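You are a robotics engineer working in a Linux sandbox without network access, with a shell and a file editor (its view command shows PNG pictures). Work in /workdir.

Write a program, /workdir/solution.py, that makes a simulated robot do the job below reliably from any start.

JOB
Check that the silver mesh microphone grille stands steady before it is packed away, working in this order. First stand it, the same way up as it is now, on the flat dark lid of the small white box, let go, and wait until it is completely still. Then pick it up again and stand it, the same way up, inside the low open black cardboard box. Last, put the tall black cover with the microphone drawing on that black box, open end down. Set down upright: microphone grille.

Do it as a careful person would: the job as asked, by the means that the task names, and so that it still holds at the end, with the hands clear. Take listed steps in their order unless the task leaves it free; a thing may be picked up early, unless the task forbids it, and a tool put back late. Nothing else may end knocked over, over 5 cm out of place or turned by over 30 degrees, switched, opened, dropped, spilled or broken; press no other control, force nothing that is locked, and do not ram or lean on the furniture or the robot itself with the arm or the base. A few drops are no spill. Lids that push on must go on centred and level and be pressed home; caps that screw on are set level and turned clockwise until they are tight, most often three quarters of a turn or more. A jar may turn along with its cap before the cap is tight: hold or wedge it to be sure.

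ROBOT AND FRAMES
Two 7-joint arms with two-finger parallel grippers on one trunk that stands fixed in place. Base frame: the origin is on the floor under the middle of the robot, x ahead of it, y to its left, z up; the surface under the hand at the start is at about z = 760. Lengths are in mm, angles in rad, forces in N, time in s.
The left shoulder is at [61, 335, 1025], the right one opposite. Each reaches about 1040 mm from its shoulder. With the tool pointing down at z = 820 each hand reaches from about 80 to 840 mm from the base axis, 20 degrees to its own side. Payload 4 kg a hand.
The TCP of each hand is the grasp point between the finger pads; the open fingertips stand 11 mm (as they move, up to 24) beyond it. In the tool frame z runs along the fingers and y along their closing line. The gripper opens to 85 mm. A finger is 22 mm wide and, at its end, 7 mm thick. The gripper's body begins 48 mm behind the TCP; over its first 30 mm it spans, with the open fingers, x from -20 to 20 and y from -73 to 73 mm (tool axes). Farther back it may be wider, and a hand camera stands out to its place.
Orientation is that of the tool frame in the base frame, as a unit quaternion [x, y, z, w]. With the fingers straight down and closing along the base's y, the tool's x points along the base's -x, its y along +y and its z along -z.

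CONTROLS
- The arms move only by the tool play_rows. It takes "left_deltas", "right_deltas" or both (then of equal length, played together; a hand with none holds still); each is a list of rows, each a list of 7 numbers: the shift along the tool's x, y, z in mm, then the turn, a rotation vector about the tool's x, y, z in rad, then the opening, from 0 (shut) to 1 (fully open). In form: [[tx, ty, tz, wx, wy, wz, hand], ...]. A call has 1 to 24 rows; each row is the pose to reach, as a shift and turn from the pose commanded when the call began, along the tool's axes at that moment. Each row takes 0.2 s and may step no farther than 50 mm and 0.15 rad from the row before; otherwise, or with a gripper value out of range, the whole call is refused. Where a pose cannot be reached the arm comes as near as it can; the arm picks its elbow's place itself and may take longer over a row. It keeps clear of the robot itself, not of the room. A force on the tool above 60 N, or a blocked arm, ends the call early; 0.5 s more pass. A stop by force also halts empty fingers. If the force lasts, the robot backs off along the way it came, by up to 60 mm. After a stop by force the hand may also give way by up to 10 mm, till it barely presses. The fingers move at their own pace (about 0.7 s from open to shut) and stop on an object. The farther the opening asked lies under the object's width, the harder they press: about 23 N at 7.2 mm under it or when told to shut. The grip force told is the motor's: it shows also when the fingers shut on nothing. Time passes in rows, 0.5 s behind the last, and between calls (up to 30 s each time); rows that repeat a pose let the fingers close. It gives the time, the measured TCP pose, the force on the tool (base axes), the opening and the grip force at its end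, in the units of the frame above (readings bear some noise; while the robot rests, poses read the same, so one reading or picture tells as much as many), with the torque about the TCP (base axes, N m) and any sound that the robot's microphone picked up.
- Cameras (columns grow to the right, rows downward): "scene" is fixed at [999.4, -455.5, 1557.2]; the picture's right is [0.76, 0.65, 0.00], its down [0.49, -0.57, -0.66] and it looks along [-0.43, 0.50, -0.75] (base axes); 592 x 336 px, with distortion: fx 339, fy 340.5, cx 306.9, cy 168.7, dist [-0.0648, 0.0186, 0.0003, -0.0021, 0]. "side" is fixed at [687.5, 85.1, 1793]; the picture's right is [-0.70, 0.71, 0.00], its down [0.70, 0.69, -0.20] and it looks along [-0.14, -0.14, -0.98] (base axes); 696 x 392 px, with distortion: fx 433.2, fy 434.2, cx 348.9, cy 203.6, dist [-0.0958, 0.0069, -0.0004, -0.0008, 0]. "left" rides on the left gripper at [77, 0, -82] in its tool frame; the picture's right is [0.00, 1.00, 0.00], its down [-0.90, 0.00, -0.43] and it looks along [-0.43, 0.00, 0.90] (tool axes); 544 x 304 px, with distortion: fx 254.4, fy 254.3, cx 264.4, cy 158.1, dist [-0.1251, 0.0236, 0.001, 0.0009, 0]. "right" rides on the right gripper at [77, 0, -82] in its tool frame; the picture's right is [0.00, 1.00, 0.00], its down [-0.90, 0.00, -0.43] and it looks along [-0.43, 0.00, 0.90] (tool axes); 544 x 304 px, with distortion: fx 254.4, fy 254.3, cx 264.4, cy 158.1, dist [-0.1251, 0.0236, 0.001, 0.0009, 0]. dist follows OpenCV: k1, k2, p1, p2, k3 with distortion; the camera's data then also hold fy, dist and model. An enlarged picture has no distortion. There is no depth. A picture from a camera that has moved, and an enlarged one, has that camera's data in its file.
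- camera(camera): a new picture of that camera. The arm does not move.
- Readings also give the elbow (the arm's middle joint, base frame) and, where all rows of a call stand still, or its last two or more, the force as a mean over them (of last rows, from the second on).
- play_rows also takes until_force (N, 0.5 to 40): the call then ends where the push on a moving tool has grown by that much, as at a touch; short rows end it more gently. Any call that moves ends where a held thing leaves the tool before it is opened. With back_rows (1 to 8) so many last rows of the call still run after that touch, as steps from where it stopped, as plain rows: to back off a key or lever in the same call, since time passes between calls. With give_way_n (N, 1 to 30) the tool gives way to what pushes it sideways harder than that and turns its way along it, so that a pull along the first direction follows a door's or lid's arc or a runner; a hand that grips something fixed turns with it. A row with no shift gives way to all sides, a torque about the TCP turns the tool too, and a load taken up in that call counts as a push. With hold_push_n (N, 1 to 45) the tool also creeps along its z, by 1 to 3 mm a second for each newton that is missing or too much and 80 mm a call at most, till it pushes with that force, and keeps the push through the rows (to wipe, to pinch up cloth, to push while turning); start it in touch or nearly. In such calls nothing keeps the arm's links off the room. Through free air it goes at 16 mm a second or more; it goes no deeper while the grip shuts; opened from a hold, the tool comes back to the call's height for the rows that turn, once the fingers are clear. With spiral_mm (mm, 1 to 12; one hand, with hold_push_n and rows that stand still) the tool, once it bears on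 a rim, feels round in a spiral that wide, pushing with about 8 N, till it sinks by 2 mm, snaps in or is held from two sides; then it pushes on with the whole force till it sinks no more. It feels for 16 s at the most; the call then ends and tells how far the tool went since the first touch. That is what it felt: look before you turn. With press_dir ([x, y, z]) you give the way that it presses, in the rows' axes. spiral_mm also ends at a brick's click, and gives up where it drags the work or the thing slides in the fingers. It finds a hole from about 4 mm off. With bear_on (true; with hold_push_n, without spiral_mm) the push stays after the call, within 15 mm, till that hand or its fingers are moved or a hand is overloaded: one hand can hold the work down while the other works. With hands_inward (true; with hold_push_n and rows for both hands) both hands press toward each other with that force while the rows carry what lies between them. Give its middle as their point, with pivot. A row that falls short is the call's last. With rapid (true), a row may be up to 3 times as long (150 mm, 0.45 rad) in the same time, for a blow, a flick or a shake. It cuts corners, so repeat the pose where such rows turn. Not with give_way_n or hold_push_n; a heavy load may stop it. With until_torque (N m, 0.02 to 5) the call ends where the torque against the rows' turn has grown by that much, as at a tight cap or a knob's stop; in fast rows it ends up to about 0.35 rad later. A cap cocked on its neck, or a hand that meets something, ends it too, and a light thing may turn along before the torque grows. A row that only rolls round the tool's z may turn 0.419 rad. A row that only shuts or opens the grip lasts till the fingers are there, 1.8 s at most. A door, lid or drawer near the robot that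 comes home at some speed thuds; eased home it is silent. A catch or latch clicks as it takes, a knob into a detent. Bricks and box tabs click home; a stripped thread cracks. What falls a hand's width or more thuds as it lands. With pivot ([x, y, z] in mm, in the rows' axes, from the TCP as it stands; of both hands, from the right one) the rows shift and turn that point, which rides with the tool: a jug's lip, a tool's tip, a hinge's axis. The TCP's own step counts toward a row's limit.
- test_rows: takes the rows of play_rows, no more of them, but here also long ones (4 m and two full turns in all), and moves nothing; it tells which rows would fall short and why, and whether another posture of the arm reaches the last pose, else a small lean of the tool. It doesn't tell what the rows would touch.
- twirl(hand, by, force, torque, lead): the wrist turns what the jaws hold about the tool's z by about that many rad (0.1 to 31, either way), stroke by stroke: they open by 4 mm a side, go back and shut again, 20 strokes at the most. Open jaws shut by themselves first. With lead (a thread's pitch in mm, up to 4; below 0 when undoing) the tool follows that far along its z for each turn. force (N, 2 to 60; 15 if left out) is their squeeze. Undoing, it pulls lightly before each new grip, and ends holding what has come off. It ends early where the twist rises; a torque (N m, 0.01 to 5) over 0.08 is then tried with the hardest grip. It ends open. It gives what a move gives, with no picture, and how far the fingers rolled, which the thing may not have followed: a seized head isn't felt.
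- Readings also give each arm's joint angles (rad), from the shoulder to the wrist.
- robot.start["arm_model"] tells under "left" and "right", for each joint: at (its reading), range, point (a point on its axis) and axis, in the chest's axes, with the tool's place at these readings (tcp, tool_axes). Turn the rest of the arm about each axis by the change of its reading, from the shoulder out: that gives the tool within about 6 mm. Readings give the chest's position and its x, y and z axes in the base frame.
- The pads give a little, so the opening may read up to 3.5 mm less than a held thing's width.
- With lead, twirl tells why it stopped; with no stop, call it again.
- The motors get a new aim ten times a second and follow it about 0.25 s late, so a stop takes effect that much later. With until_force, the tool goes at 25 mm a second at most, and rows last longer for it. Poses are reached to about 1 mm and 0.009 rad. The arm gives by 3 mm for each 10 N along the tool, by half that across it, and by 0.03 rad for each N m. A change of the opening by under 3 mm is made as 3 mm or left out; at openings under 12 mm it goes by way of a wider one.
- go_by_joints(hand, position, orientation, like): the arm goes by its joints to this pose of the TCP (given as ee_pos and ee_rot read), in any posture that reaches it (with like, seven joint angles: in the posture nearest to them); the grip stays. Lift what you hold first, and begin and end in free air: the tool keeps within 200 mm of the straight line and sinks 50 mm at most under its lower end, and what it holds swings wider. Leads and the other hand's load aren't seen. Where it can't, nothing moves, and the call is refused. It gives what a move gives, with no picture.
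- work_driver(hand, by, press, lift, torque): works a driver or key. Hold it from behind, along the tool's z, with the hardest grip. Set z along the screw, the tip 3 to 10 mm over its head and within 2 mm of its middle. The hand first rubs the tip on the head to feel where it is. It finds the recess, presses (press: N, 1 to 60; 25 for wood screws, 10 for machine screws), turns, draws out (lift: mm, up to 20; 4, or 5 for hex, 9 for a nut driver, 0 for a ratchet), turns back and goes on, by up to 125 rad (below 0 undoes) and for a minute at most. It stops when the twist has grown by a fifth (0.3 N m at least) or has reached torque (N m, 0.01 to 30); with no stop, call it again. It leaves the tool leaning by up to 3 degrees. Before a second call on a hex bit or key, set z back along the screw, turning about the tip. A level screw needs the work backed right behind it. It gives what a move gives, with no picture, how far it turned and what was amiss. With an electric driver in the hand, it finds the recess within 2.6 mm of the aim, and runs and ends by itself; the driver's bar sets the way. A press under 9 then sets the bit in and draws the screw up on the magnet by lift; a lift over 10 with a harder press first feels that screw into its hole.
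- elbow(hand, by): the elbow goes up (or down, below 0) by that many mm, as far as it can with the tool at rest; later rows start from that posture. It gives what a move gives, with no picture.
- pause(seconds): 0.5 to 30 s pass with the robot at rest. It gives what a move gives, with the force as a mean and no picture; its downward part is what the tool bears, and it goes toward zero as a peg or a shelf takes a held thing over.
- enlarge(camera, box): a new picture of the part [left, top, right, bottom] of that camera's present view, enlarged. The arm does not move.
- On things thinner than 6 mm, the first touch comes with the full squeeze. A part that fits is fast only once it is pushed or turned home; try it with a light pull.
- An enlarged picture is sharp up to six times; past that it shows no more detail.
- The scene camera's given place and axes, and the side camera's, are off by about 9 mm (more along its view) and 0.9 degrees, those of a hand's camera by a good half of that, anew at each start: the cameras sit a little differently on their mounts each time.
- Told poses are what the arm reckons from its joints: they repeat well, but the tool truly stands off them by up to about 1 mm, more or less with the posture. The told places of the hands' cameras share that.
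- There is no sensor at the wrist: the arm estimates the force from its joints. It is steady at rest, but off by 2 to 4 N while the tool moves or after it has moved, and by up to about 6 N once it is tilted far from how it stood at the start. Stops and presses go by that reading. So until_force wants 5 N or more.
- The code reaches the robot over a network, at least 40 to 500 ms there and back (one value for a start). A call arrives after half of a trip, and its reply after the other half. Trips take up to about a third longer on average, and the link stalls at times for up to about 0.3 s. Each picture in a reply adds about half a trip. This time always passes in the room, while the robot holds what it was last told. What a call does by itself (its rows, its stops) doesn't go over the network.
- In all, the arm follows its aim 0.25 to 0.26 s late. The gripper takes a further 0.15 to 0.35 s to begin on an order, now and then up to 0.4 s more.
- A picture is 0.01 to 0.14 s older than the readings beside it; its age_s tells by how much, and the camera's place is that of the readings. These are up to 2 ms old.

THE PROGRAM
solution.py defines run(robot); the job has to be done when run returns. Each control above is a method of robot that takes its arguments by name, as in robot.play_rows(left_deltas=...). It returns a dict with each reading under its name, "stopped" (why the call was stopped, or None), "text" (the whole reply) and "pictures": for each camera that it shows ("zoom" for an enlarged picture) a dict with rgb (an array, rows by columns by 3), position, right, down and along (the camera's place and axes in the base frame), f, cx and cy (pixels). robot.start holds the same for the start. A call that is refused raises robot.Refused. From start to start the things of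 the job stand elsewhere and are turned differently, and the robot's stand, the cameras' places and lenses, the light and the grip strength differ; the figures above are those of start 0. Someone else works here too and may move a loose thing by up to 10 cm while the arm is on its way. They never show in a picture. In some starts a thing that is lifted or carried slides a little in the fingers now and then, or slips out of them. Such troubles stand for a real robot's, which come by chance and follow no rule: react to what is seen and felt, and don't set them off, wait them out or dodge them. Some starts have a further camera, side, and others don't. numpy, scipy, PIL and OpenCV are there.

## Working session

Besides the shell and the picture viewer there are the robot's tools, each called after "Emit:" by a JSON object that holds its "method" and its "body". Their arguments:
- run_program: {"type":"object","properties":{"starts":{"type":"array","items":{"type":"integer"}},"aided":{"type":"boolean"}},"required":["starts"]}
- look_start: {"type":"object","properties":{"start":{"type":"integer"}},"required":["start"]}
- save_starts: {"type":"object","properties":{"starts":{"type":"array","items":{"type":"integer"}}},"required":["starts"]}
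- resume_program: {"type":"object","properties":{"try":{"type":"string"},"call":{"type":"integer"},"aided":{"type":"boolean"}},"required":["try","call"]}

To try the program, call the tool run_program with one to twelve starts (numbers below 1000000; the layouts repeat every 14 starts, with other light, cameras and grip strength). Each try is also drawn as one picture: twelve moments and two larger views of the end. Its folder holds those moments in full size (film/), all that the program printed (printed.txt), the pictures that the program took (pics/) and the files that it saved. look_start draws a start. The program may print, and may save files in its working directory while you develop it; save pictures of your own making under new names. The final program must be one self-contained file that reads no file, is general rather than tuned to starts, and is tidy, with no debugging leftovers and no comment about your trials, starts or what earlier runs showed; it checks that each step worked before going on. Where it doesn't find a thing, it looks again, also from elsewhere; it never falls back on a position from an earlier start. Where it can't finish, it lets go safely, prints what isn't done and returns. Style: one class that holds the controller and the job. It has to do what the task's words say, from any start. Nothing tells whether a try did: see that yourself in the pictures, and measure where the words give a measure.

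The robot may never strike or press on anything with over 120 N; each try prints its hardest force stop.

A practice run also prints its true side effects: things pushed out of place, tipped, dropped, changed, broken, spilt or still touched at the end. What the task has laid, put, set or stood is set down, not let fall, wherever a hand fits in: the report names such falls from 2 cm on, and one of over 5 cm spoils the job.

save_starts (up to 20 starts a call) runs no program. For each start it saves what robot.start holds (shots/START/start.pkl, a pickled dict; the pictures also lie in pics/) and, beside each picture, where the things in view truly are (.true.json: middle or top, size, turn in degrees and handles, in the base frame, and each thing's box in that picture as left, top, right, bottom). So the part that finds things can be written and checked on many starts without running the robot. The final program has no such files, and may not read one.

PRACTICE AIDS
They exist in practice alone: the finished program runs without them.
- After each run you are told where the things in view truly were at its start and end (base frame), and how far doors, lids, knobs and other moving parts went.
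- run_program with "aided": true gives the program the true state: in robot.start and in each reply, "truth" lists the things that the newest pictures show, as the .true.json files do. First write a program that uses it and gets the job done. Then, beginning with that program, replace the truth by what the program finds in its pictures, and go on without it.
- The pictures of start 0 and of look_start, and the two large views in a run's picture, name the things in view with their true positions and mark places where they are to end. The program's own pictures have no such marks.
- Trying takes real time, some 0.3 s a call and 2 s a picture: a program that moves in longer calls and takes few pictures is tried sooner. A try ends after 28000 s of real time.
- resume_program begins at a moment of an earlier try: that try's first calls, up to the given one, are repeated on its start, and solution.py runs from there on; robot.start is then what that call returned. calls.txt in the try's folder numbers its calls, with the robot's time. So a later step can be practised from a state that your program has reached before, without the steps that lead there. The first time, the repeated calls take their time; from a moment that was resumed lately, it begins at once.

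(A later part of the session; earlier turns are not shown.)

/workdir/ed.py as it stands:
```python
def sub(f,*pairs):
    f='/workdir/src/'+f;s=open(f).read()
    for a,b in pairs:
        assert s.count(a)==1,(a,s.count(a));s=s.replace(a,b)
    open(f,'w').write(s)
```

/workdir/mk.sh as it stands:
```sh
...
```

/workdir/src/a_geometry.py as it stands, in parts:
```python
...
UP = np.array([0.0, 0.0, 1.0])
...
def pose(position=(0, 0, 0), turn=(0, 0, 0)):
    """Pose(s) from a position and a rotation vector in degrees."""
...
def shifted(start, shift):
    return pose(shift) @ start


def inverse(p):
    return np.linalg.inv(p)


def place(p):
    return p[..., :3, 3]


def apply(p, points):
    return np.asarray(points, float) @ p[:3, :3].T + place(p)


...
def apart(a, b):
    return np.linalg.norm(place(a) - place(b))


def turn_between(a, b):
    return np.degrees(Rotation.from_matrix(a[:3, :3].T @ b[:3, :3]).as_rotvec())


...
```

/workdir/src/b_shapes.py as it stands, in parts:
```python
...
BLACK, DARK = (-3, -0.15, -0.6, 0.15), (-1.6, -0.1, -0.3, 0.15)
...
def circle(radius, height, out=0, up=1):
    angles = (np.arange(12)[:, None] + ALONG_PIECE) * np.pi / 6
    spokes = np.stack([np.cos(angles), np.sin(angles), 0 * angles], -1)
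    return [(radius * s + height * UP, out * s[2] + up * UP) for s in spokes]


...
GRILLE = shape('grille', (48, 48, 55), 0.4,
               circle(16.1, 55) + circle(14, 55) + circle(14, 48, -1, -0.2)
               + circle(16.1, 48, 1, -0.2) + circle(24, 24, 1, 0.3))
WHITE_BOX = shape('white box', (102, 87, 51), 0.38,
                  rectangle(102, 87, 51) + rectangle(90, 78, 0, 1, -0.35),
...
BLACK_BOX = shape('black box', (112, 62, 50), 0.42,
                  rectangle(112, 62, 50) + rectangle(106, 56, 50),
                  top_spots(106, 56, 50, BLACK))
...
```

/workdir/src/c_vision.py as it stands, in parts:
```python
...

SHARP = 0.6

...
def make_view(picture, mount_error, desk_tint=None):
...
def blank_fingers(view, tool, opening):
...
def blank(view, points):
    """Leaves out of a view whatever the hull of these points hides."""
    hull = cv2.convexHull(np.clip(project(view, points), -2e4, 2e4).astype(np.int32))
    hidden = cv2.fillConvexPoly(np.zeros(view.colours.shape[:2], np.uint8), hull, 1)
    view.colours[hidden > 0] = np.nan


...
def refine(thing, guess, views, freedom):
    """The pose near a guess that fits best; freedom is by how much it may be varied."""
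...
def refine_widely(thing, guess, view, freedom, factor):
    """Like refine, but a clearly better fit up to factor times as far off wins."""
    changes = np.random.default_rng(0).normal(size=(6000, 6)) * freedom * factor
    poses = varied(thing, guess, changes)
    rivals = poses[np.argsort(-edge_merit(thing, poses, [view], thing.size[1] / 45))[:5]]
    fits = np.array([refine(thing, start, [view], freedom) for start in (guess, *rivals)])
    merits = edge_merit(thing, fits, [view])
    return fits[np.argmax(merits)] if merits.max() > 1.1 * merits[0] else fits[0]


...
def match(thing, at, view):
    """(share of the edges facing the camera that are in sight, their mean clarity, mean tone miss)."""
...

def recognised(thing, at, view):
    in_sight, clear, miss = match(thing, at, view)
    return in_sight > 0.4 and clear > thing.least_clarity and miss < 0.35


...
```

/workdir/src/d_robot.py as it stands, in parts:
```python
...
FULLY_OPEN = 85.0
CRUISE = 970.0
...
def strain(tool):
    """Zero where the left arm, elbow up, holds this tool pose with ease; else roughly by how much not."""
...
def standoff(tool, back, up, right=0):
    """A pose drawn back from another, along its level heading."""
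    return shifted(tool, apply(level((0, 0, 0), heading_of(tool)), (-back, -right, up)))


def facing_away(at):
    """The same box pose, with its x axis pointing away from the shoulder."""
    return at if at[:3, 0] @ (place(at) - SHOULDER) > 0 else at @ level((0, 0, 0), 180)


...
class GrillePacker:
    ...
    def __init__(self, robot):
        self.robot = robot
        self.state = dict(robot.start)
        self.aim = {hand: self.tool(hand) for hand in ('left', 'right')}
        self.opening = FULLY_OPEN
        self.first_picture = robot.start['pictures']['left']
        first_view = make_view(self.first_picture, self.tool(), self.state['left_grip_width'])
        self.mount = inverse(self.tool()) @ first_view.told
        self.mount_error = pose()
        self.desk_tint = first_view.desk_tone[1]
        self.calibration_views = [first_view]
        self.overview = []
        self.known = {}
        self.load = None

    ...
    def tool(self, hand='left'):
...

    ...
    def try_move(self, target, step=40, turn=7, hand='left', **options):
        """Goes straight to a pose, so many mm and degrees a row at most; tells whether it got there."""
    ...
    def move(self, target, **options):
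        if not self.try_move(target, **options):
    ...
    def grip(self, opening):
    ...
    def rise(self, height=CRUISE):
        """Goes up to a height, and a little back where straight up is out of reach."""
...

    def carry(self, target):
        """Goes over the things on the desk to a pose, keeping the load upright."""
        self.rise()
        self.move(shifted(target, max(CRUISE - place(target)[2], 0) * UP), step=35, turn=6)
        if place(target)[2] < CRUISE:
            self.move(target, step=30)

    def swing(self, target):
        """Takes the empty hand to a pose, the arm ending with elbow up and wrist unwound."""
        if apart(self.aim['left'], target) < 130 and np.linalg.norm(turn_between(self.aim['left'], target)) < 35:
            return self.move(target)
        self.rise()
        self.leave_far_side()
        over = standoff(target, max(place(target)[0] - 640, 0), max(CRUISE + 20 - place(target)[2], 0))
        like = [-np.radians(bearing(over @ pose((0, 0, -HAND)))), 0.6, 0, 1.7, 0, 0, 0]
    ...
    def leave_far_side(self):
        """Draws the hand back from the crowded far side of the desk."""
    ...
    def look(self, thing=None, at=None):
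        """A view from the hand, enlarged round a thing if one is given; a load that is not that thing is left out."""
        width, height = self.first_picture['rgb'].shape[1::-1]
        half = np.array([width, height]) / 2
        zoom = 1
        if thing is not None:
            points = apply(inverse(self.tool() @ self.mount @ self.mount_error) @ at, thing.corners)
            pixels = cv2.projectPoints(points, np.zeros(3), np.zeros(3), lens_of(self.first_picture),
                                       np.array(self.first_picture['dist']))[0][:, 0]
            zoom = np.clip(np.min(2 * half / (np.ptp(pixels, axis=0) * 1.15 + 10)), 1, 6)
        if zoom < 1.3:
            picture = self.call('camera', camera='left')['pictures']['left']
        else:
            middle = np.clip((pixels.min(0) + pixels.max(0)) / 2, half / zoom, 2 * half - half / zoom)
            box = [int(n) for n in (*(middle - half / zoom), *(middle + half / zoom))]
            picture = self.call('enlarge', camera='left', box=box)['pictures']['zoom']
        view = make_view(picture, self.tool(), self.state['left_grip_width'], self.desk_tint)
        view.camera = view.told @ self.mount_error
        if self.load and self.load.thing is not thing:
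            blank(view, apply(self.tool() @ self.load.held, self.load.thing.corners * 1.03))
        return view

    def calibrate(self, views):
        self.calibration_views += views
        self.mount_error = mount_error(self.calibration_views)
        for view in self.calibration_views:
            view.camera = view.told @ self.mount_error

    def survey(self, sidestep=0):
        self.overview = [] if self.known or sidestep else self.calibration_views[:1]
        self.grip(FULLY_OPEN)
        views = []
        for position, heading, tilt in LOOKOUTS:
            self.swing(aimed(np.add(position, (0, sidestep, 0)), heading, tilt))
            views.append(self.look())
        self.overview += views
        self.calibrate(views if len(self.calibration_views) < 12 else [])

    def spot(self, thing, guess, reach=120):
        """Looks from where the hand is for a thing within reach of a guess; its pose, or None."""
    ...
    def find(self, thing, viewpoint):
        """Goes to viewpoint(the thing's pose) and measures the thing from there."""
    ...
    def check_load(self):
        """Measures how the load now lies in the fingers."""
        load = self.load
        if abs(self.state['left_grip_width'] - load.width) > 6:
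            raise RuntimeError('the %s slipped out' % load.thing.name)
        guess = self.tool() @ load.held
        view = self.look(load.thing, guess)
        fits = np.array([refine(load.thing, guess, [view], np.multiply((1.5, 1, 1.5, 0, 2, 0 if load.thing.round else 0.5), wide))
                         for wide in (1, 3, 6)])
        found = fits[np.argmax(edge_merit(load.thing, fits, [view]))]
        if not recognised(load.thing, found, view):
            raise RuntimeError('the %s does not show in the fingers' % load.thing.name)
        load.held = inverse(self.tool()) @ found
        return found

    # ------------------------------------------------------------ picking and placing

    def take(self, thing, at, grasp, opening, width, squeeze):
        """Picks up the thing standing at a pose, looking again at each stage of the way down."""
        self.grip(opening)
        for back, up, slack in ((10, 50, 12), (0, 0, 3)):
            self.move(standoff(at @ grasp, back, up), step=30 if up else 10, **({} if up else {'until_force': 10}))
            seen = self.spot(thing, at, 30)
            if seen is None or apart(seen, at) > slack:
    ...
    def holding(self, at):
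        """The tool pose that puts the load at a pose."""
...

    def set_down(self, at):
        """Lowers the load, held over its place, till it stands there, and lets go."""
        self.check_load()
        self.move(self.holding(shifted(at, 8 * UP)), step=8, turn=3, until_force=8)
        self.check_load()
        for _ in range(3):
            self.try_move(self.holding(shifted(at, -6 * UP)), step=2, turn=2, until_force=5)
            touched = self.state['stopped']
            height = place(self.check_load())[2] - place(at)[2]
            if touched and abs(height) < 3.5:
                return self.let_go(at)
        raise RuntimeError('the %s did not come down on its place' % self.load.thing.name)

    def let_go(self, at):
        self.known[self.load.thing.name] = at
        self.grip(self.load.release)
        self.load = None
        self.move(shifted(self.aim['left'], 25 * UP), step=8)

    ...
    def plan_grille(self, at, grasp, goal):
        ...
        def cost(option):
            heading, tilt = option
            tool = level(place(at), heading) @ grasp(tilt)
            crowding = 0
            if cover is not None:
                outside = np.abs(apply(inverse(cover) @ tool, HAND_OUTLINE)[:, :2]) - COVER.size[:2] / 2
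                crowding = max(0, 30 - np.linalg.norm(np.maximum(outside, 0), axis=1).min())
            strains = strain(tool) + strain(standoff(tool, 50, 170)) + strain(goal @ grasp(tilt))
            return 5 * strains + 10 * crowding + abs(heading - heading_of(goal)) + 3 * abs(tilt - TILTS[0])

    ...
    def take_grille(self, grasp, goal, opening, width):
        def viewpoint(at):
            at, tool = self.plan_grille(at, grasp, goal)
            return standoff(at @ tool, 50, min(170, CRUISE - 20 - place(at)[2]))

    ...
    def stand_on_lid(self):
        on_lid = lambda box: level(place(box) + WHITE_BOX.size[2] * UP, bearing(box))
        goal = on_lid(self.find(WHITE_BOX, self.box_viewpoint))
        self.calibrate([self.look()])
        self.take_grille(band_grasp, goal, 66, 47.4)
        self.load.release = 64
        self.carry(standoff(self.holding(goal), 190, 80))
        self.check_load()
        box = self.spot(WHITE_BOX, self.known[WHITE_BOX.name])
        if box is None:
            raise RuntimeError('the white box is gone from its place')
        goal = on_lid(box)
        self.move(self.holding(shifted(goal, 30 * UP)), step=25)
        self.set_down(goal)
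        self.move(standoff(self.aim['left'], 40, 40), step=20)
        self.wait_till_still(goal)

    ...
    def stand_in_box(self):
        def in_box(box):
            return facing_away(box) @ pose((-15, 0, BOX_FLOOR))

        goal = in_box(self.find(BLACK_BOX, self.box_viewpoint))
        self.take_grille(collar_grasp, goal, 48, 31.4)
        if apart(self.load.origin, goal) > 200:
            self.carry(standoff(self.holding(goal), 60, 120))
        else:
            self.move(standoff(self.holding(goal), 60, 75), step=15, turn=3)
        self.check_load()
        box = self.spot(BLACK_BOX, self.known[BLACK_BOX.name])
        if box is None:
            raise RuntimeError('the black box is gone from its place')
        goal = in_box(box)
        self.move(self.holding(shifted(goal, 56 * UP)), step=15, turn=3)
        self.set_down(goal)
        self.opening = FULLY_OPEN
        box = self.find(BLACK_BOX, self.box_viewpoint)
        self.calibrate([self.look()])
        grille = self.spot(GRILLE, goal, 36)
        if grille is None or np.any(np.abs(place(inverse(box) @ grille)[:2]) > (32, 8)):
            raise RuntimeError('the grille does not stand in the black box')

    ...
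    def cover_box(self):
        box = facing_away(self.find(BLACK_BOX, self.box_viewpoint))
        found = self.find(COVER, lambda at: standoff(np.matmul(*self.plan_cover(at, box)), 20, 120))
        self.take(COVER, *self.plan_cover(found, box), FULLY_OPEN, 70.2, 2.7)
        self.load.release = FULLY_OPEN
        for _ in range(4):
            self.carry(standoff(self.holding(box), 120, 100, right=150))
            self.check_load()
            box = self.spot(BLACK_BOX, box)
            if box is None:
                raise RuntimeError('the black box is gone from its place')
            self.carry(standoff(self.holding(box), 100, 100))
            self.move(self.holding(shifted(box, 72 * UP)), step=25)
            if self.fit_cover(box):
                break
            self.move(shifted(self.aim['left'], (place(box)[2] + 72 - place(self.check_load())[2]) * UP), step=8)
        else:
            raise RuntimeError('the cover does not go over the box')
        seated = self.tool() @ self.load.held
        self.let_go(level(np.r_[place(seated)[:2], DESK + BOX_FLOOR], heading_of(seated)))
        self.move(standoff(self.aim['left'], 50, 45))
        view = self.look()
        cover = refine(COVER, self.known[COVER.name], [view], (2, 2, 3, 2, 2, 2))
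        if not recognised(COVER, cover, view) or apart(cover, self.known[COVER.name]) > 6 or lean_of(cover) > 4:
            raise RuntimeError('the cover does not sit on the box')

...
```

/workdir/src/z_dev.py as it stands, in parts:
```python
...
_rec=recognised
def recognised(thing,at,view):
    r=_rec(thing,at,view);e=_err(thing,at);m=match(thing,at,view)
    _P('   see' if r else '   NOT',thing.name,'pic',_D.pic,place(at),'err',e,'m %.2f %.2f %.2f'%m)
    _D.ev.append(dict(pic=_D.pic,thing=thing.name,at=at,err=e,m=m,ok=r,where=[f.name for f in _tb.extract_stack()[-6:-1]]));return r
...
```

```bash
cd /workdir; python - <<'EOF'
from ed import sub
sub('c_vision.py',("SHARP = 0.6","SHARP = 0.5"),("merits.max() > 1.1 * merits[0]","merits.max() > 1.2 * merits[0]"),
("""def recognised(thing, at, view):
    in_sight, clear, miss = match(thing, at, view)
    return in_sight > 0.4 and""","""def recognised(thing, at, view, least_in_sight=0.4):
    in_sight, clear, miss = match(thing, at, view)
    return in_sight > least_in_sight and"""))
sub('b_shapes.py',("circle(16.1, 55) + circle(14, 55) + circle(14, 48, -1, -0.2)","circle(16.2, 55) + circle(14.1, 55) + circle(14.1, 48, -1, -0.2)"),("circle(16.1, 48","circle(16.2, 48"))
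sub('z_dev.py',("def recognised(thing,at,view):\n    r=_rec(thing,at,view)","def recognised(thing,at,view,*a):\n    r=_rec(thing,at,view,*a)"))
s=open('src/d_robot.py').read()
def rep(a,b,new):
    global s
    i=s.index(a);j=s.index(b,i);s=s[:i]+new+s[j:]
rep("        first_view = make_view(","        self.overview = []","""        first_view = make_view(self.first_picture, pose())
        blank_fingers(first_view, self.tool(), self.state['left_grip_width'])
        self.mount = inverse(self.tool()) @ first_view.told
        self.mount_error = pose()
        self.desk_tint = first_view.desk_tone[1]
        self.calibration_views = [first_view]
""")
rep("    def carry(","        self.rise()\n        self.leave_far_side()\n        over",'''    def carry(self, target):
        """Goes up, across and down to a pose; unless it is close by, over all that stands on the desk."""
        start = self.aim['left']
        height = max(place(start)[2], place(target)[2], 0 if close_by(start, target) else CRUISE)
        self.rise(height)
        self.move(shifted(target, (height - place(target)[2]) * UP), step=30, turn=6)
        if place(target)[2] < height - 2:
            self.move(target, step=25)

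    def swing(self, target):
        """Takes the empty hand to a pose, the arm ending with elbow up and wrist unwound."""
        if close_by(self.aim['left'], target):
            return self.carry(target)
''')
s=s.replace('''def facing_away(at):''','''def close_by(a, b):
    return np.linalg.norm((place(a) - place(b))[:2]) < 170 and np.linalg.norm(turn_between(a, b)) < 30


def facing_away(at):''')
rep("        view = make_view(picture,","    def calibrate(","""        view = make_view(picture, self.mount_error, self.desk_tint)
        if not self.load or self.load.thing is not thing:
            blank_fingers(view, self.tool(), self.state['left_grip_width'])
            if self.load:
                blank(view, apply(self.tool() @ self.load.held, self.load.thing.edges.reshape(-1, 3) * 1.04))
        return view

""")
rep("        fits = np.array([refine(load.thing","    # ------------------------------------------------------------ picking","""        freedom = np.array([1.5, 0.7, 1.5, 0, 2, 0 if load.thing.round else 0.5])
        found = refine_widely(load.thing, guess, view, freedom, (3, 1, 3, 1, 4, 1))
        if not recognised(load.thing, found, view):
            raise RuntimeError('the %s does not show in the fingers' % load.thing.name)
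        if load.thing.round and apart(found, guess) < 3.5 and np.linalg.norm(turn_between(found, guess)) < 4:
            return guess
        load.held = inverse(self.tool()) @ found
        return found

""")
rep("    def set_down(","    def let_go(",'''    def glance(self, box, goal, back, up, right):
        """Measures a box anew, from a place where the load does not hide it."""
        self.carry(standoff(self.holding(goal), back, up, right))
        self.check_load()
        at = self.spot(box, self.known[box.name])
        if at is None:
            raise RuntimeError('the %s is gone from its place' % box.name)
        return at

    def bring_over(self, box, goal_on, height):
        """Carries the grille to some height over its goal on a box, making sure that the box is still there."""
        at, agreed = self.known[box.name], False
        for _ in range(4):
            self.carry(self.holding(shifted(goal_on(at), height * UP)))
            self.check_load()
            view = self.look(box, at)
            seen = refine(box, at, [view], (1.5, 1.5, 0, 0, 0, 1))
            if agreed or (recognised(box, seen, view, 0.2) and apart(seen, at) < 2.5):
                return goal_on(at)
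            seen = self.glance(box, goal_on(at), 110, height + 30, 90)
            at, agreed = seen, apart(seen, at) < 3
        raise RuntimeError('the %s keeps moving' % box.name)

    def set_down(self, at):
        """Lowers the load, held over its place, till it is felt to stand there, and lets go."""
        self.move(self.holding(shifted(at, 10 * UP)), step=8, turn=3, until_force=8)
        self.check_load()
        for _ in range(3):
            self.try_move(self.holding(shifted(at, -7 * UP)), step=2, turn=2, until_force=5)
            touched = self.state['stopped']
            if abs(place(self.check_load())[2] - place(at)[2]) < 4.5 and touched:
                return self.let_go(at)
        raise RuntimeError('the %s did not come down on its place' % self.load.thing.name)

''')
s=s.replace("return standoff(at @ tool, 50, min(170, CRUISE - 20 - place(at)[2]))","return standoff(at @ tool, 50, CRUISE - 15 - place(at @ tool)[2])")
s=s.replace("strain(standoff(tool, 50, 170))","strain(standoff(tool, 50, CRUISE - place(tool)[2]))")
rep("        self.carry(standoff(self.holding(goal), 190, 80))","        self.set_down(goal)\n        self.move(standoff","        goal = self.bring_over(WHITE_BOX, on_lid, 35)\n")
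rep("        if apart(self.load.origin, goal) > 200:","        self.set_down(goal)\n        self.opening","        goal = self.bring_over(BLACK_BOX, in_box, 60)\n")
s=s.replace("""        self.opening = FULLY_OPEN
        box = self.find(BLACK""","""        self.grip(FULLY_OPEN)
        box = self.find(BLACK""")
rep("            self.carry(standoff(self.holding(box), 120, 100, right=150))","            self.move(self.holding(shifted(box, 72","""            box = self.glance(BLACK_BOX, box, 120, 100, 150)
            self.carry(standoff(self.holding(box), 100, 100))
""")
open('src/d_robot.py','w').write(s)
EOF
sh mk.sh dev; cat > lg.sh <<'EOF'
# lg.sh run from to : compact log
cat /workdir/runs/$1*/log.txt | sed 's/ q \[.*el [0-9]*//; s/  */ /g; s/\[ /[/g; s/stopped in row//' | awk -v a=${2:-0} -v b=${3:-9999} '$1>=a && $1<=b' | cut -c1-${4:-130}
EOF
```

```text
896 solution.py
```

Emit:
{"method": "run_program", "body": {"starts": [15,18], "aided": true}}

```text
start 15: the program ran to its end; ended at 380 s after 272 calls; force stops 0; side effects: none; picture: runs/013_start15/film.png
truly, at the start (base frame, mm): microphone grille middle [332.0, 6.0, 787.0], turned 163.0 degrees; cable box lid middle [868.0, -138.0, 807.0], turned -112.0 degrees; microphone box top [893.0, -45.0, 764.0], turned -115.0 degrees; microphone box lid middle [488.0, -244.0, 823.0], turned -22.0 degrees; microphone box middle [893.0, -45.0, 785.0], turned -115.0 degrees; music keyboard cord middle [621.0, -137.0, 768.0]; top c piano key middle [662.0, -4.0, 783.0], turned to -0.0 degrees (shut 0.0, open 4.0); high b piano key middle [671.0, 13.0, 783.0], turned to -0.0 degrees (shut 0.0, open 4.0); high a piano key middle [681.0, 33.0, 783.0], turned to -0.0 degrees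 (shut 0.0, open 4.0); high g piano key middle [693.0, 50.0, 783.0], turned to -0.0 degrees (shut 0.0, open 4.0); sticky note middle [834.0, 251.0, 1002.0], turned -112.0 degrees; high a sharp piano key middle [697.0, 8.0, 787.0], turned to -0.0 degrees (shut 0.0, open 4.0); high f piano key middle [709.0, 64.0, 783.0], turned to -0.0 degrees (shut 0.0, open 4.0); high g sharp piano key middle [710.0, 25.0, 787.0], turned to -0.0 degrees (shut 0.0, open 4.0); high e piano key middle [720.0, 79.0, 783.0], turned to -0.0 degrees (shut 0.0, open 4.0); high f sharp piano key middle [722.0, 41.0, 787.0], turned to -0.0 degrees (shut 0.0, open 4.0)
truly, at the end (base frame, mm): microphone grille middle [879.0, -39.0, 791.0], turned -128.0 degrees; cable box lid middle [868.0, -138.0, 807.0], turned -112.0 degrees; microphone box top [893.0, -45.0, 764.0], turned -115.0 degrees; microphone box lid middle [491.0, -240.0, 823.0], turned -26.0 degrees; microphone box middle [893.0, -45.0, 785.0], turned -115.0 degrees; music keyboard cord middle [621.0, -137.0, 768.0]; top c piano key middle [662.0, -4.0, 783.0], turned to -0.0 degrees (shut 0.0, open 4.0); high b piano key middle [671.0, 13.0, 783.0], turned to -0.0 degrees (shut 0.0, open 4.0); high a sharp piano key middle [697.0, 8.0, 787.0], turned to -0.0 degrees (shut 0.0, open 4.0); high a piano key middle [681.0, 33.0, 783.0], turned to -0.0 degrees (shut 0.0, open 4.0); high g sharp piano key middle [710.0, 25.0, 787.0], turned to -0.0 degrees (shut 0.0, open 4.0); high g piano key middle [693.0, 50.0, 783.0], turned to -0.0 degrees (shut 0.0, open 4.0); high f sharp piano key middle [722.0, 41.0, 787.0], turned to -0.0 degrees (shut 0.0, open 4.0); wooden palm rest middle [773.0, -19.0, 770.0], turned -124.0 degrees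; high f piano key middle [709.0, 64.0, 783.0], turned to -0.0 degrees (shut 0.0, open 4.0); high e piano key middle [720.0, 79.0, 783.0], turned to -0.0 degrees (shut 0.0, open 4.0)
truly, parts that move: top c piano key turns from 0 (shut) to 4 (open) degrees: -0 at the start, -0 to -0 on the way, -0 at the end; high b piano key turns from 0 (shut) to 4 (open) degrees: -0 at the start, -0 to -0 on the way, -0 at the end; high a piano key turns from 0 (shut) to 4 (open) degrees: -0 at the start, -0 to -0 on the way, -0 at the end; high g piano key turns from 0 (shut) to 4 (open) degrees: -0 at the start, -0 to -0 on the way, -0 at the end; high a sharp piano key turns from 0 (shut) to 4 (open) degrees: -0 at the start, -0 to -0 on the way, -0 at the end; high f piano key turns from 0 (shut) to 4 (open) degrees: -0 at the start, -0 to -0 on the way, -0 at the end; high g sharp piano key turns from 0 (shut) to 4 (open) degrees: -0 at the start, -0 to -0 on the way, -0 at the end; high e piano key turns from 0 (shut) to 4 (open) degrees: -0 at the start, -0 to -0 on the way, -0 at the end
Setback: the cover does not show in the fingers
Setback: the cover does not show in the fingers
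Setback: the cover does not show in the fingers
Setback: the cover does not show in the fingers
Setback: the cover does not show in the fingers
Not done: putting the cover on the black box

start 18: the program ran to its end; ended at 431 s after 264 calls; force stops 0; side effects: none; picture: runs/013_start18/film.png
truly, at the start (base frame, mm): microphone grille middle [356.0, 57.0, 787.0], turned -65.0 degrees; cable box lid middle [918.0, -138.0, 807.0], turned -112.0 degrees; microphone box top [943.0, -45.0, 764.0], turned -115.0 degrees; microphone box lid middle [543.0, -155.0, 823.0], turned 66.0 degrees; microphone box middle [943.0, -45.0, 785.0], turned -115.0 degrees; earphone case lid middle [480.0, 400.0, 779.0], turned to -0.0 degrees (shut 0.0, open 120.0); earphone case middle [480.0, 400.0, 766.0], turned -90.0 degrees
truly, at the end (base frame, mm): microphone grille middle [929.0, -39.0, 791.0], turned -5.0 degrees; cable box lid middle [918.0, -138.0, 807.0], turned -112.0 degrees; microphone box top [943.0, -45.0, 764.0], turned -115.0 degrees; microphone box lid middle [545.0, -154.0, 823.0], turned 66.0 degrees; microphone box middle [943.0, -45.0, 785.0], turned -115.0 degrees; music keyboard cord middle [671.0, -137.0, 768.0]; top c piano key middle [712.0, -4.0, 783.0], turned to -0.0 degrees (shut 0.0, open 4.0); high b piano key middle [721.0, 13.0, 783.0], turned to -0.0 degrees (shut 0.0, open 4.0); high a sharp piano key middle [747.0, 8.0, 787.0], turned to -0.0 degrees (shut 0.0, open 4.0); high a piano key middle [731.0, 33.0, 783.0], turned to -0.0 degrees (shut 0.0, open 4.0); high g sharp piano key middle [760.0, 25.0, 787.0], turned to -0.0 degrees (shut 0.0, open 4.0); high g piano key middle [743.0, 50.0, 783.0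], turned to -0.0 degrees (shut 0.0, open 4.0); high f sharp piano key middle [772.0, 41.0, 787.0], turned to -0.0 degrees (shut 0.0, open 4.0); high f piano key middle [759.0, 64.0, 783.0], turned to -0.0 degrees (shut 0.0, open 4.0); high e piano key middle [770.0, 79.0, 783.0], turned to -0.0 degrees (shut 0.0, open 4.0); wooden palm rest middle [823.0, -19.0, 770.0], turned -124.0 degrees
truly, parts that move: earphone case lid turns from 0 (shut) to 120 (open) degrees: -0 at the start, -0 to -0 on the way, -0 at the end; top c piano key turns from 0 (shut) to 4 (open) degrees: -0 at the start, -0 to -0 on the way, -0 at the end; high b piano key turns from 0 (shut) to 4 (open) degrees: -0 at the start, -0 to -0 on the way, -0 at the end; high a sharp piano key turns from 0 (shut) to 4 (open) degrees: -0 at the start, -0 to -0 on the way, -0 at the end; high a piano key turns from 0 (shut) to 4 (open) degrees: -0 at the start, -0 to -0 on the way, -0 at the end; high g sharp piano key turns from 0 (shut) to 4 (open) degrees: -0 at the start, -0 to -0 on the way, -0 at the end; high g piano key turns from 0 (shut) to 4 (open) degrees: -0 at the start, -0 to -0 on the way, -0 at the end; high f sharp piano key turns from 0 (shut) to 4 (open) degrees: -0 at the start, -0 to -0 on the way, -0 at the end
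Setback: the cover does not show in the fingers
Setback: the cover does not show in the fingers
Setback: the cover does not show in the fingers
Setback: the cover does not show in the fingers
Setback: the cover does not show in the fingers
Not done: putting the cover on the black box
```

```bash
cd /workdir && ls && wc -l src/*.py && cat mk.sh lg.sh && grep -n "NOT\|PRINT\|=====" runs/013_start15/log.txt | head -60
```

```text
__pycache__
aided2.py
base.py
cal.py
dv.py
ed.py
exp8.py
exp9.py
kin.py
lg.sh
lib.py
mk.sh
mont.py
pics
runs
shots
solution.py
src
start0
t1.py
t2.py
t3.py
t4.py
v
   72 src/a_geometry.py
   70 src/b_shapes.py
  211 src/c_vision.py
  502 src/d_robot.py
   41 src/z_dev.py
  896 total
cd /workdir; cat src/a_geometry.py src/b_shapes.py src/c_vision.py src/d_robot.py > solution.py; [ "$1" = dev ] && cat src/z_dev.py >> solution.py; python -B -c "import solution"; wc -l solution.py
# lg.sh run from to : compact log
cat /workdir/runs/$1*/log.txt | sed 's/ q \[.*el [0-9]*//; s/  */ /g; s/\[ /[/g; s/stopped in row//' | awk -v a=${2:-0} -v b=${3:-9999} '$1>=a && $1<=b' | cut -c1-${4:-130}
1:  0   0.0 ===== prepare
17: 24  68.6 ===== stand_on_lid
39: 50 106.1    NOT white box pic 25 [ 867.1 -135.4  760. ] err [-0.9  2.6  0.   0.4  0.   0. ] m 0.00 0.00 0.00
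47: 59 113.6    NOT white box pic 30 [ 866.5 -139.9  760. ] err [-1.5 -1.9  0.   0.7  0.   0. ] m 0.00 0.00 0.00
68: 83 137.2 ===== stand_in_box
98:118 168.7 ===== cover_box
115:139 194.4    NOT cover pic 70 [ 718.4 -125.8  860.2] err [ 0.3  0.2 -1.9  0.3  1.3  1. ] m 0.75 0.63 0.54
116:139 194.4 PRINT Setback: the cover does not show in the fingers
143:170 237.5    NOT cover pic 80 [ 719.1 -126.6  859.1] err [ 1.2 -0.1 -1.9  0.4  0.5  0. ] m 0.75 0.63 0.52
144:170 237.5 PRINT Setback: the cover does not show in the fingers
171:201 280.9    NOT cover pic 90 [ 719.2 -128.1  860.6] err [ 0.8  0.1 -1.5 -0.4  1.7  2. ] m 0.75 0.63 0.54
172:201 280.9 PRINT Setback: the cover does not show in the fingers
199:232 322.2    NOT cover pic 100 [ 720.6 -130.2  860.3] err [ 0.2  0.9 -1.7 -0.   1.6  2. ] m 0.75 0.64 0.54
200:232 322.2 PRINT Setback: the cover does not show in the fingers
227:263 365.0    NOT cover pic 110 [ 718.4 -127.5  859.8] err [ 0.7 -0.1 -2.2  0.2  0.8  1. ] m 0.75 0.63 0.54
228:263 365.0 PRINT Setback: the cover does not show in the fingers
237:271 379.1 PRINT Not done: putting the cover on the black box
238:271 379.1 ===== withdraw
```

```bash
cd /workdir && cat src/a_geometry.py src/b_shapes.py src/c_vision.py
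```

```text
"""Stand a microphone grille on a white box, then in its black box, and cover that box.

The left hand does the work and its camera does all the seeing: things are found by fitting
the edges of their known shapes to the pictures.  Lengths are in mm, angles in degrees.
"""
from itertools import combinations, product
from types import SimpleNamespace

import cv2
import numpy as np
from scipy.optimize import least_squares
from scipy.spatial.transform import Rotation

UP = np.array([0.0, 0.0, 1.0])
DESK = 760.0


# ---------------------------------------------------------------- poses (4 x 4, base frame)

def pose(position=(0, 0, 0), turn=(0, 0, 0)):
    """Pose(s) from a position and a rotation vector in degrees."""
    position, turn = np.broadcast_arrays(np.asarray(position, float), np.asarray(turn, float))
    result = np.tile(np.eye(4), position.shape[:-1] + (1, 1))
    result[..., :3, :3] = Rotation.from_rotvec(np.radians(turn)).as_matrix()
    result[..., :3, 3] = position
    return result


def level(position, heading):
    """An upright pose whose x axis has that compass heading."""
    return pose(position, np.multiply.outer(heading, UP))


def aimed(position, heading, tilt):
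    """A tool pose, camera on top, with the fingers tilted from straight down toward a heading."""
    return level(position, heading) @ pose(turn=(0, -tilt, 0)) @ pose(turn=(180, 0, 0))


def shifted(start, shift):
    return pose(shift) @ start


def inverse(p):
    return np.linalg.inv(p)


def place(p):
    return p[..., :3, 3]


def apply(p, points):
    return np.asarray(points, float) @ p[:3, :3].T + place(p)


def heading_of(p):
    return np.degrees(np.arctan2(p[1, 0], p[0, 0]))


def lean_of(p):
    return np.degrees(np.arccos(np.clip(p[2, 2], -1, 1)))


def apart(a, b):
    return np.linalg.norm(place(a) - place(b))


def turn_between(a, b):
    return np.degrees(Rotation.from_matrix(a[:3, :3].T @ b[:3, :3]).as_rotvec())


def between(a, b, part):
    return shifted(a, part * (place(b) - place(a))) @ pose(turn=part * turn_between(a, b))


# ---------------------------------------------------------------- shapes
# A shape is a set of short edge pieces and of spots of known tone, each with the direction from
# which it can be seen.  Its origin is the middle of its foot, and x runs along its longer side.
# A tone is a range of brightness and of purple tint, in log colours against those of the desk.

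ALONG_PIECE = np.linspace(0.1, 0.9, 5)
BRIGHTNESS_AND_TINT = np.array([(1 / 3, 0.5), (1 / 3, -1), (1 / 3, 0.5)], np.float32)
BLACK, DARK = (-3, -0.15, -0.6, 0.15), (-1.6, -0.1, -0.3, 0.15)
MAUVE, WHITE = (-0.7, 0.018, 0.25, 0.1), (0.35, -0.1, 2, 0.1)


def sides(length, width):
    """(first corner, second corner, outward direction) for the four sides of a rectangle."""
    corners = np.array([(1, -1, 0), (1, 1, 0), (-1, 1, 0), (-1, -1, 0)]) * (length / 2, width / 2, 0)
    outward = np.array([(1, 0, 0), (0, 1, 0), (-1, 0, 0), (0, -1, 0)])
    return zip(corners, np.roll(corners, -1, 0), outward)


def line(a, b, facing, pieces):
    return [(a + np.outer((i + ALONG_PIECE) / pieces, b - a), facing) for i in range(pieces)]


def rectangle(length, width, height, out=0, up=1):
    return [piece for a, b, n in sides(length, width)
            for piece in line(a + height * UP, b + height * UP, out * n + up * UP, 3)]


def uprights(length, width, height):
    return [piece for a, b, n in sides(length, width) for corner in (a, b)
            for piece in line(corner, corner + height * UP, n, 2)]


def circle(radius, height, out=0, up=1):
    angles = (np.arange(12)[:, None] + ALONG_PIECE) * np.pi / 6
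    spokes = np.stack([np.cos(angles), np.sin(angles), 0 * angles], -1)
    return [(radius * s + height * UP, out * s[2] + up * UP) for s in spokes]


def top_spots(length, width, height, tone):
    return [((x * length, y * width, height), UP, tone) for x in (-0.38, 0, 0.38) for y in (-0.33, 0, 0.33)]


def wall_spots(length, width, height, tone):
    return [(a + part * (b - a) + height * UP, n - 0.35 * UP, tone)
            for a, b, n in sides(length, width) for part in (0.15, 0.38, 0.62, 0.85)]


def shape(name, size, least_clarity, pieces, spots=()):
    edges, edge_facing = (np.array(part) for part in zip(*pieces))
    spots, spot_facing, tones = (np.reshape([spot[i] for spot in spots], (-1, n)) for i, n in enumerate((3, 3, 4)))
    return SimpleNamespace(name=name, size=np.array(size, float), round=size[0] == size[1],
                           corners=np.array(list(product((-0.5, 0.5), (-0.5, 0.5), (0, 1)))) * size,
                           least_clarity=least_clarity, edges=edges, edge_facing=edge_facing,
                           spots=spots, spot_facing=spot_facing, tones=tones)


GRILLE = shape('grille', (48, 48, 55), 0.4,
               circle(16.2, 55) + circle(14.1, 55) + circle(14.1, 48, -1, -0.2)
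               + circle(16.2, 48, 1, -0.2) + circle(24, 24, 1, 0.3))
WHITE_BOX = shape('white box', (102, 87, 51), 0.38,
                  rectangle(102, 87, 51) + rectangle(90, 78, 0, 1, -0.35),
                  top_spots(102, 87, 51, MAUVE) + wall_spots(96, 81, 18, WHITE))
BLACK_BOX = shape('black box', (112, 62, 50), 0.42,
                  rectangle(112, 62, 50) + rectangle(106, 56, 50),
                  top_spots(106, 56, 50, BLACK))
COVER = shape('cover', (120, 70, 126), 0.45,
              rectangle(120, 70, 126) + rectangle(120, 70, 0, 1, -0.1) + uprights(120, 70, 126),
              top_spots(120, 70, 126, DARK))


# ---------------------------------------------------------------- seeing

SHARP = 0.5


def lens_of(picture):
    return np.array([[picture['f'], 0, picture['cx']], [0, picture.get('fy', picture['f']), picture['cy']], [0, 0, 1]])


def make_view(picture, mount_error, desk_tint=None):
    """A picture without distortion, in log colours, with its camera's told and true pose."""
    colours = np.log(picture['rgb'].astype(np.float32) + 12)
    lens = lens_of(picture)
    if 'dist' in picture:
        taken, margin = lens, np.array([48, 28])
        lens = taken + np.pad(margin[:, None], ((0, 1), (2, 0)))
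        size = tuple(int(n) for n in colours.shape[1::-1] + 2 * margin)
        maps = cv2.initUndistortRectifyMap(taken, np.array(picture['dist']), None, lens, size, cv2.CV_32FC1)
        colours = sample(colours, maps)
    camera = pose(picture['position'])
    camera[:3, :3] = np.column_stack([picture['right'], picture['down'], picture['along']])
    brightness, tint = (colours @ BRIGHTNESS_AND_TINT).T
    desk_tone = np.array([np.nanpercentile(brightness, 75), np.nanmedian(tint) if desk_tint is None else desk_tint])
    return SimpleNamespace(colours=colours, lens=lens, told=camera, camera=camera @ mount_error,
                           desk_tone=desk_tone, blurred={})


def blank_fingers(view, tool, opening):
    half, tip = opening / 2, 11 + 13 * np.sqrt(1 - min(opening / 85, 1))
    pad = (half, tip + 2), (half + 10, tip + 2), (half, -20), (half + 16, -20)
    link = (half + 22, tip - 32), (half, tip - 40), (75, -55), (half / 2, -55)
    for side in (-1, 1):
        for outline, width in ((pad, 13), (link, 22)):
            blank(view, apply(tool, [(x, side * y, z) for x in (-width, width) for y, z in outline]))


def blank(view, points):
    """Leaves out of a view whatever the hull of these points hides."""
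    hull = cv2.convexHull(np.clip(project(view, points), -2e4, 2e4).astype(np.int32))
    hidden = cv2.fillConvexPoly(np.zeros(view.colours.shape[:2], np.uint8), hull, 1)
    view.colours[hidden > 0] = np.nan


def project(view, points):
    seen = apply(inverse(view.camera), points) @ view.lens.T
    return seen[..., :2] / np.maximum(seen[..., 2:], 1)


def project_all(view, poses, points):
    """Columns and rows (2 x points x poses) at which a thing's points show, for many poses."""
    matrices = (view.lens @ inverse(view.camera)[:3] @ poses).transpose(1, 2, 0).astype(np.float32)
    seen = np.c_[points, np.ones(len(points))].astype(np.float32) @ matrices
    return seen[:2] / np.maximum(seen[2], 1)


def faces_camera(view, poses, points, facing):
    cameras = np.einsum('nji,nj->in', poses[:, :3, :3], place(view.camera) - place(poses))
    return facing @ cameras > np.sum(facing * points, 1, keepdims=True)


def sample(image, pixels):
    """The colours at these columns and rows; NaN outside the picture."""
    return cv2.remap(image, pixels[0], pixels[1], cv2.INTER_LINEAR, borderValue=(np.nan,) * 3)


def blurred(view, sigma):
    if sigma not in view.blurred:
        valid = np.isfinite(view.colours).astype(np.float32)
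        total, weight = (cv2.GaussianBlur(a, (0, 0), sigma) for a in (np.nan_to_num(view.colours), valid))
        view.blurred[sigma] = total / np.where(valid > 0, weight, np.nan)
    return view.blurred[sigma]


def clarity(thing, poses, view, blur):
    """How clear (0 to 1) each edge piece is at each pose; NaN where it cannot be seen."""
    distance = np.linalg.norm(place(poses).mean(0) + thing.size[2] * UP - place(view.camera))
    gap = 2 ** (round(2 * np.log2(max(blur * view.lens[0, 0] / distance, 0.7))) / 2)
    pieces, count = thing.edges.shape[:2]
    pixels = project_all(view, poses, thing.edges.reshape(-1, 3))
    dx, dy = pixels[:, count - 1::count] - pixels[:, ::count]
    across = np.repeat(np.stack([dy, -dx]) * (gap / (np.hypot(dx, dy) + 1e-6)), count, 1)
    image = blurred(view, 0.7 * gap)
    steps = (sample(image, pixels + across) - sample(image, pixels - across)).reshape(pieces, count, -1, 3)
    size = lambda colour: np.sqrt(np.einsum('...i,...i', colour, colour))
    step = steps.mean(1)
    strength, scatter = size(step), size(steps - step[:, None]).mean(1)
    shows = faces_camera(view, poses, thing.edges[:, count // 2], thing.edge_facing)
    return np.where(shows, strength / (strength + scatter + 0.1), np.nan)


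def off_tone(thing, poses, view):
    """How far (0 to 1) each spot is from its tone at each pose; NaN where it cannot be seen."""
    tone = sample(blurred(view, 2.0), project_all(view, poses, thing.spots)) @ BRIGHTNESS_AND_TINT - view.desk_tone
    miss = np.maximum(thing.tones[:, None, :2] - tone, tone - thing.tones[:, None, 2:]) * (4, 50)
    shows = faces_camera(view, poses, thing.spots, thing.spot_facing)
    return np.where(shows, np.clip(np.maximum(miss[..., 0], miss[..., 1]), 0, 1), np.nan)


def total(measure, poses, views):
    parts = np.array_split(poses, 1 + len(poses) // 500)
    return sum(np.concatenate([np.nansum(measure(part, view), 0) for part in parts]) for view in views)


def edge_merit(thing, poses, views, blur=SHARP):
    return total(lambda part, view: clarity(thing, part, view, blur) - 0.3, poses, views)


def tone_merit(thing, poses, views):
    if not len(thing.spots):
        return np.zeros(len(poses))
    return total(lambda part, view: 0.25 - off_tone(thing, part, view), poses, views)


def varied(thing, at, changes):
    """Poses changed by (three shifts, three turns) in the thing's own axes, about the middle of its top."""
    top = pose(thing.size[2] * UP)
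    return at @ top @ pose(changes[..., :3], changes[..., 3:]) @ inverse(top)


def refine(thing, guess, views, freedom):
    """The pose near a guess that fits best; freedom is by how much it may be varied."""
    random = np.random.default_rng(0)
    best, scatter = np.zeros(6), np.diag(np.square(freedom, dtype=float))
    count = 70 * np.count_nonzero(freedom)
    for blur in np.r_[np.geomspace(max(freedom[0] / 2, SHARP), SHARP, 6), [SHARP] * 4]:
        changes = random.multivariate_normal(best, scatter, count)
        elite = changes[np.argsort(-edge_merit(thing, varied(thing, guess, changes), views, blur))[:count // 10]]
        best, scatter = elite.mean(0), 0.3 * scatter + 0.7 * np.cov(elite.T)
    return varied(thing, guess, best)


def refine_widely(thing, guess, view, freedom, factor):
    """Like refine, but a clearly better fit up to factor times as far off wins."""
    changes = np.random.default_rng(0).normal(size=(6000, 6)) * freedom * factor
    poses = varied(thing, guess, changes)
    rivals = poses[np.argsort(-edge_merit(thing, poses, [view], thing.size[1] / 45))[:5]]
    fits = np.array([refine(thing, start, [view], freedom) for start in (guess, *rivals)])
    merits = edge_merit(thing, fits, [view])
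    return fits[np.argmax(merits)] if merits.max() > 1.2 * merits[0] else fits[0]


def candidates(thing, views, centre, reach, count):
    """The most promising upright poses within reach (x, y) of a centre, best first."""
    step = 3 if thing.round else 6
    x, y, heading = np.meshgrid(*(np.arange(-r, r + 1, step) for r in reach), 0 if thing.round else np.arange(-90, 90, 10))
    poses = level(centre + np.c_[x.ravel(), y.ravel(), 0 * x.ravel()], heading.ravel())
    scores = tone_merit(thing, poses, views)
    if len(thing.spots):
        likely = np.argsort(-scores)[:len(poses) // 10]
        poses, scores = poses[likely], scores[likely]
    scores += edge_merit(thing, poses, views, 0.55 * step)
    found = []
    for _ in range(count):
        best = poses[np.argmax(scores)]
        scores[np.linalg.norm(place(poses) - place(best), axis=1) < 2.5 * step] = -np.inf
        found.append(refine(thing, best, views, (step / 2, step / 2, 0, 0, 0, 0 if thing.round else 5)))
    found = np.array(found)
    return found[np.argsort(-edge_merit(thing, found, views) - tone_merit(thing, found, views))]


def match(thing, at, view):
    """(share of the edges facing the camera that are in sight, their mean clarity, mean tone miss)."""
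    edges = clarity(thing, at[None], view, SHARP)
    edges = edges[np.isfinite(edges)]
    facing = faces_camera(view, at[None], thing.edges[:, 2], thing.edge_facing).sum()
    tones = off_tone(thing, at[None], view) if len(thing.spots) else np.zeros(0)
    return (len(edges) / facing, edges.sum() / max(len(edges), 1),
            np.nansum(tones) / max(np.isfinite(tones).sum(), 1))


def recognised(thing, at, view, least_in_sight=0.4):
    in_sight, clear, miss = match(thing, at, view)
    return in_sight > least_in_sight and clear > thing.least_clarity and miss < 0.35


def features(view):
    """Rays (camera axes) and descriptors of a view's distinctive points."""
    grey = view.colours.mean(2) - view.desk_tone[0]
    mask = cv2.erode(np.isfinite(grey).astype(np.uint8), np.ones((9, 9), np.uint8))
    image = np.clip(170 + 100 * np.nan_to_num(grey), 0, 255).astype(np.uint8)
    keys, marks = cv2.SIFT_create(1500, contrastThreshold=0.015, enable_precise_upscale=True).detectAndCompute(image, mask)
    rays = np.array([(*key.pt, 1) for key in keys]) @ inverse(view.lens).T
    return rays, np.sqrt(marks / marks.sum(1, keepdims=True))


def mount_error(views):
    """How the camera truly sits against its told pose: so that rays to the same points meet."""
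    pairs = []
    for (a, (rays_a, marks_a)), (b, (rays_b, marks_b)) in combinations([(v.told, features(v)) for v in views], 2):
        same = [(m.queryIdx, m.trainIdx) for m, other in cv2.BFMatcher().knnMatch(marks_a, marks_b, k=2)
                if m.distance < 0.8 * other.distance]
        if len(same) > 5 and apart(a, b) > 15:
            pairs.append((a, b, rays_a[np.array(same)[:, 0]], rays_b[np.array(same)[:, 1]]))

    def misses(x):
        error, result = pose(x[:3], x[3:]), []
        for a, b, rays_a, rays_b in pairs:
            a, b = a @ error, b @ error
            rays_b = rays_b @ b[:3, :3].T
            plane_a, plane_b = (np.cross(place(b) - place(a), r) for r in (rays_a @ a[:3, :3].T, rays_b))
            result.append(np.sum(plane_a * rays_b, 1) / np.sqrt(np.sum(plane_a ** 2 + plane_b ** 2, 1)))
        return np.concatenate(result) * views[0].lens[0, 0]

    x, likely = np.zeros(6), np.array([5, 5, 5, 0.6, 0.6, 0.6])
    for pixels in (4, 1.5, 0.5, 0.25):
        kept = np.abs(misses(x)) < 4 * pixels
        x = least_squares(lambda x: np.r_[misses(x)[kept], x / likely * pixels], x,
                          loss='cauchy', f_scale=pixels, x_scale=likely).x
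    return pose(x[:3], x[3:])
```

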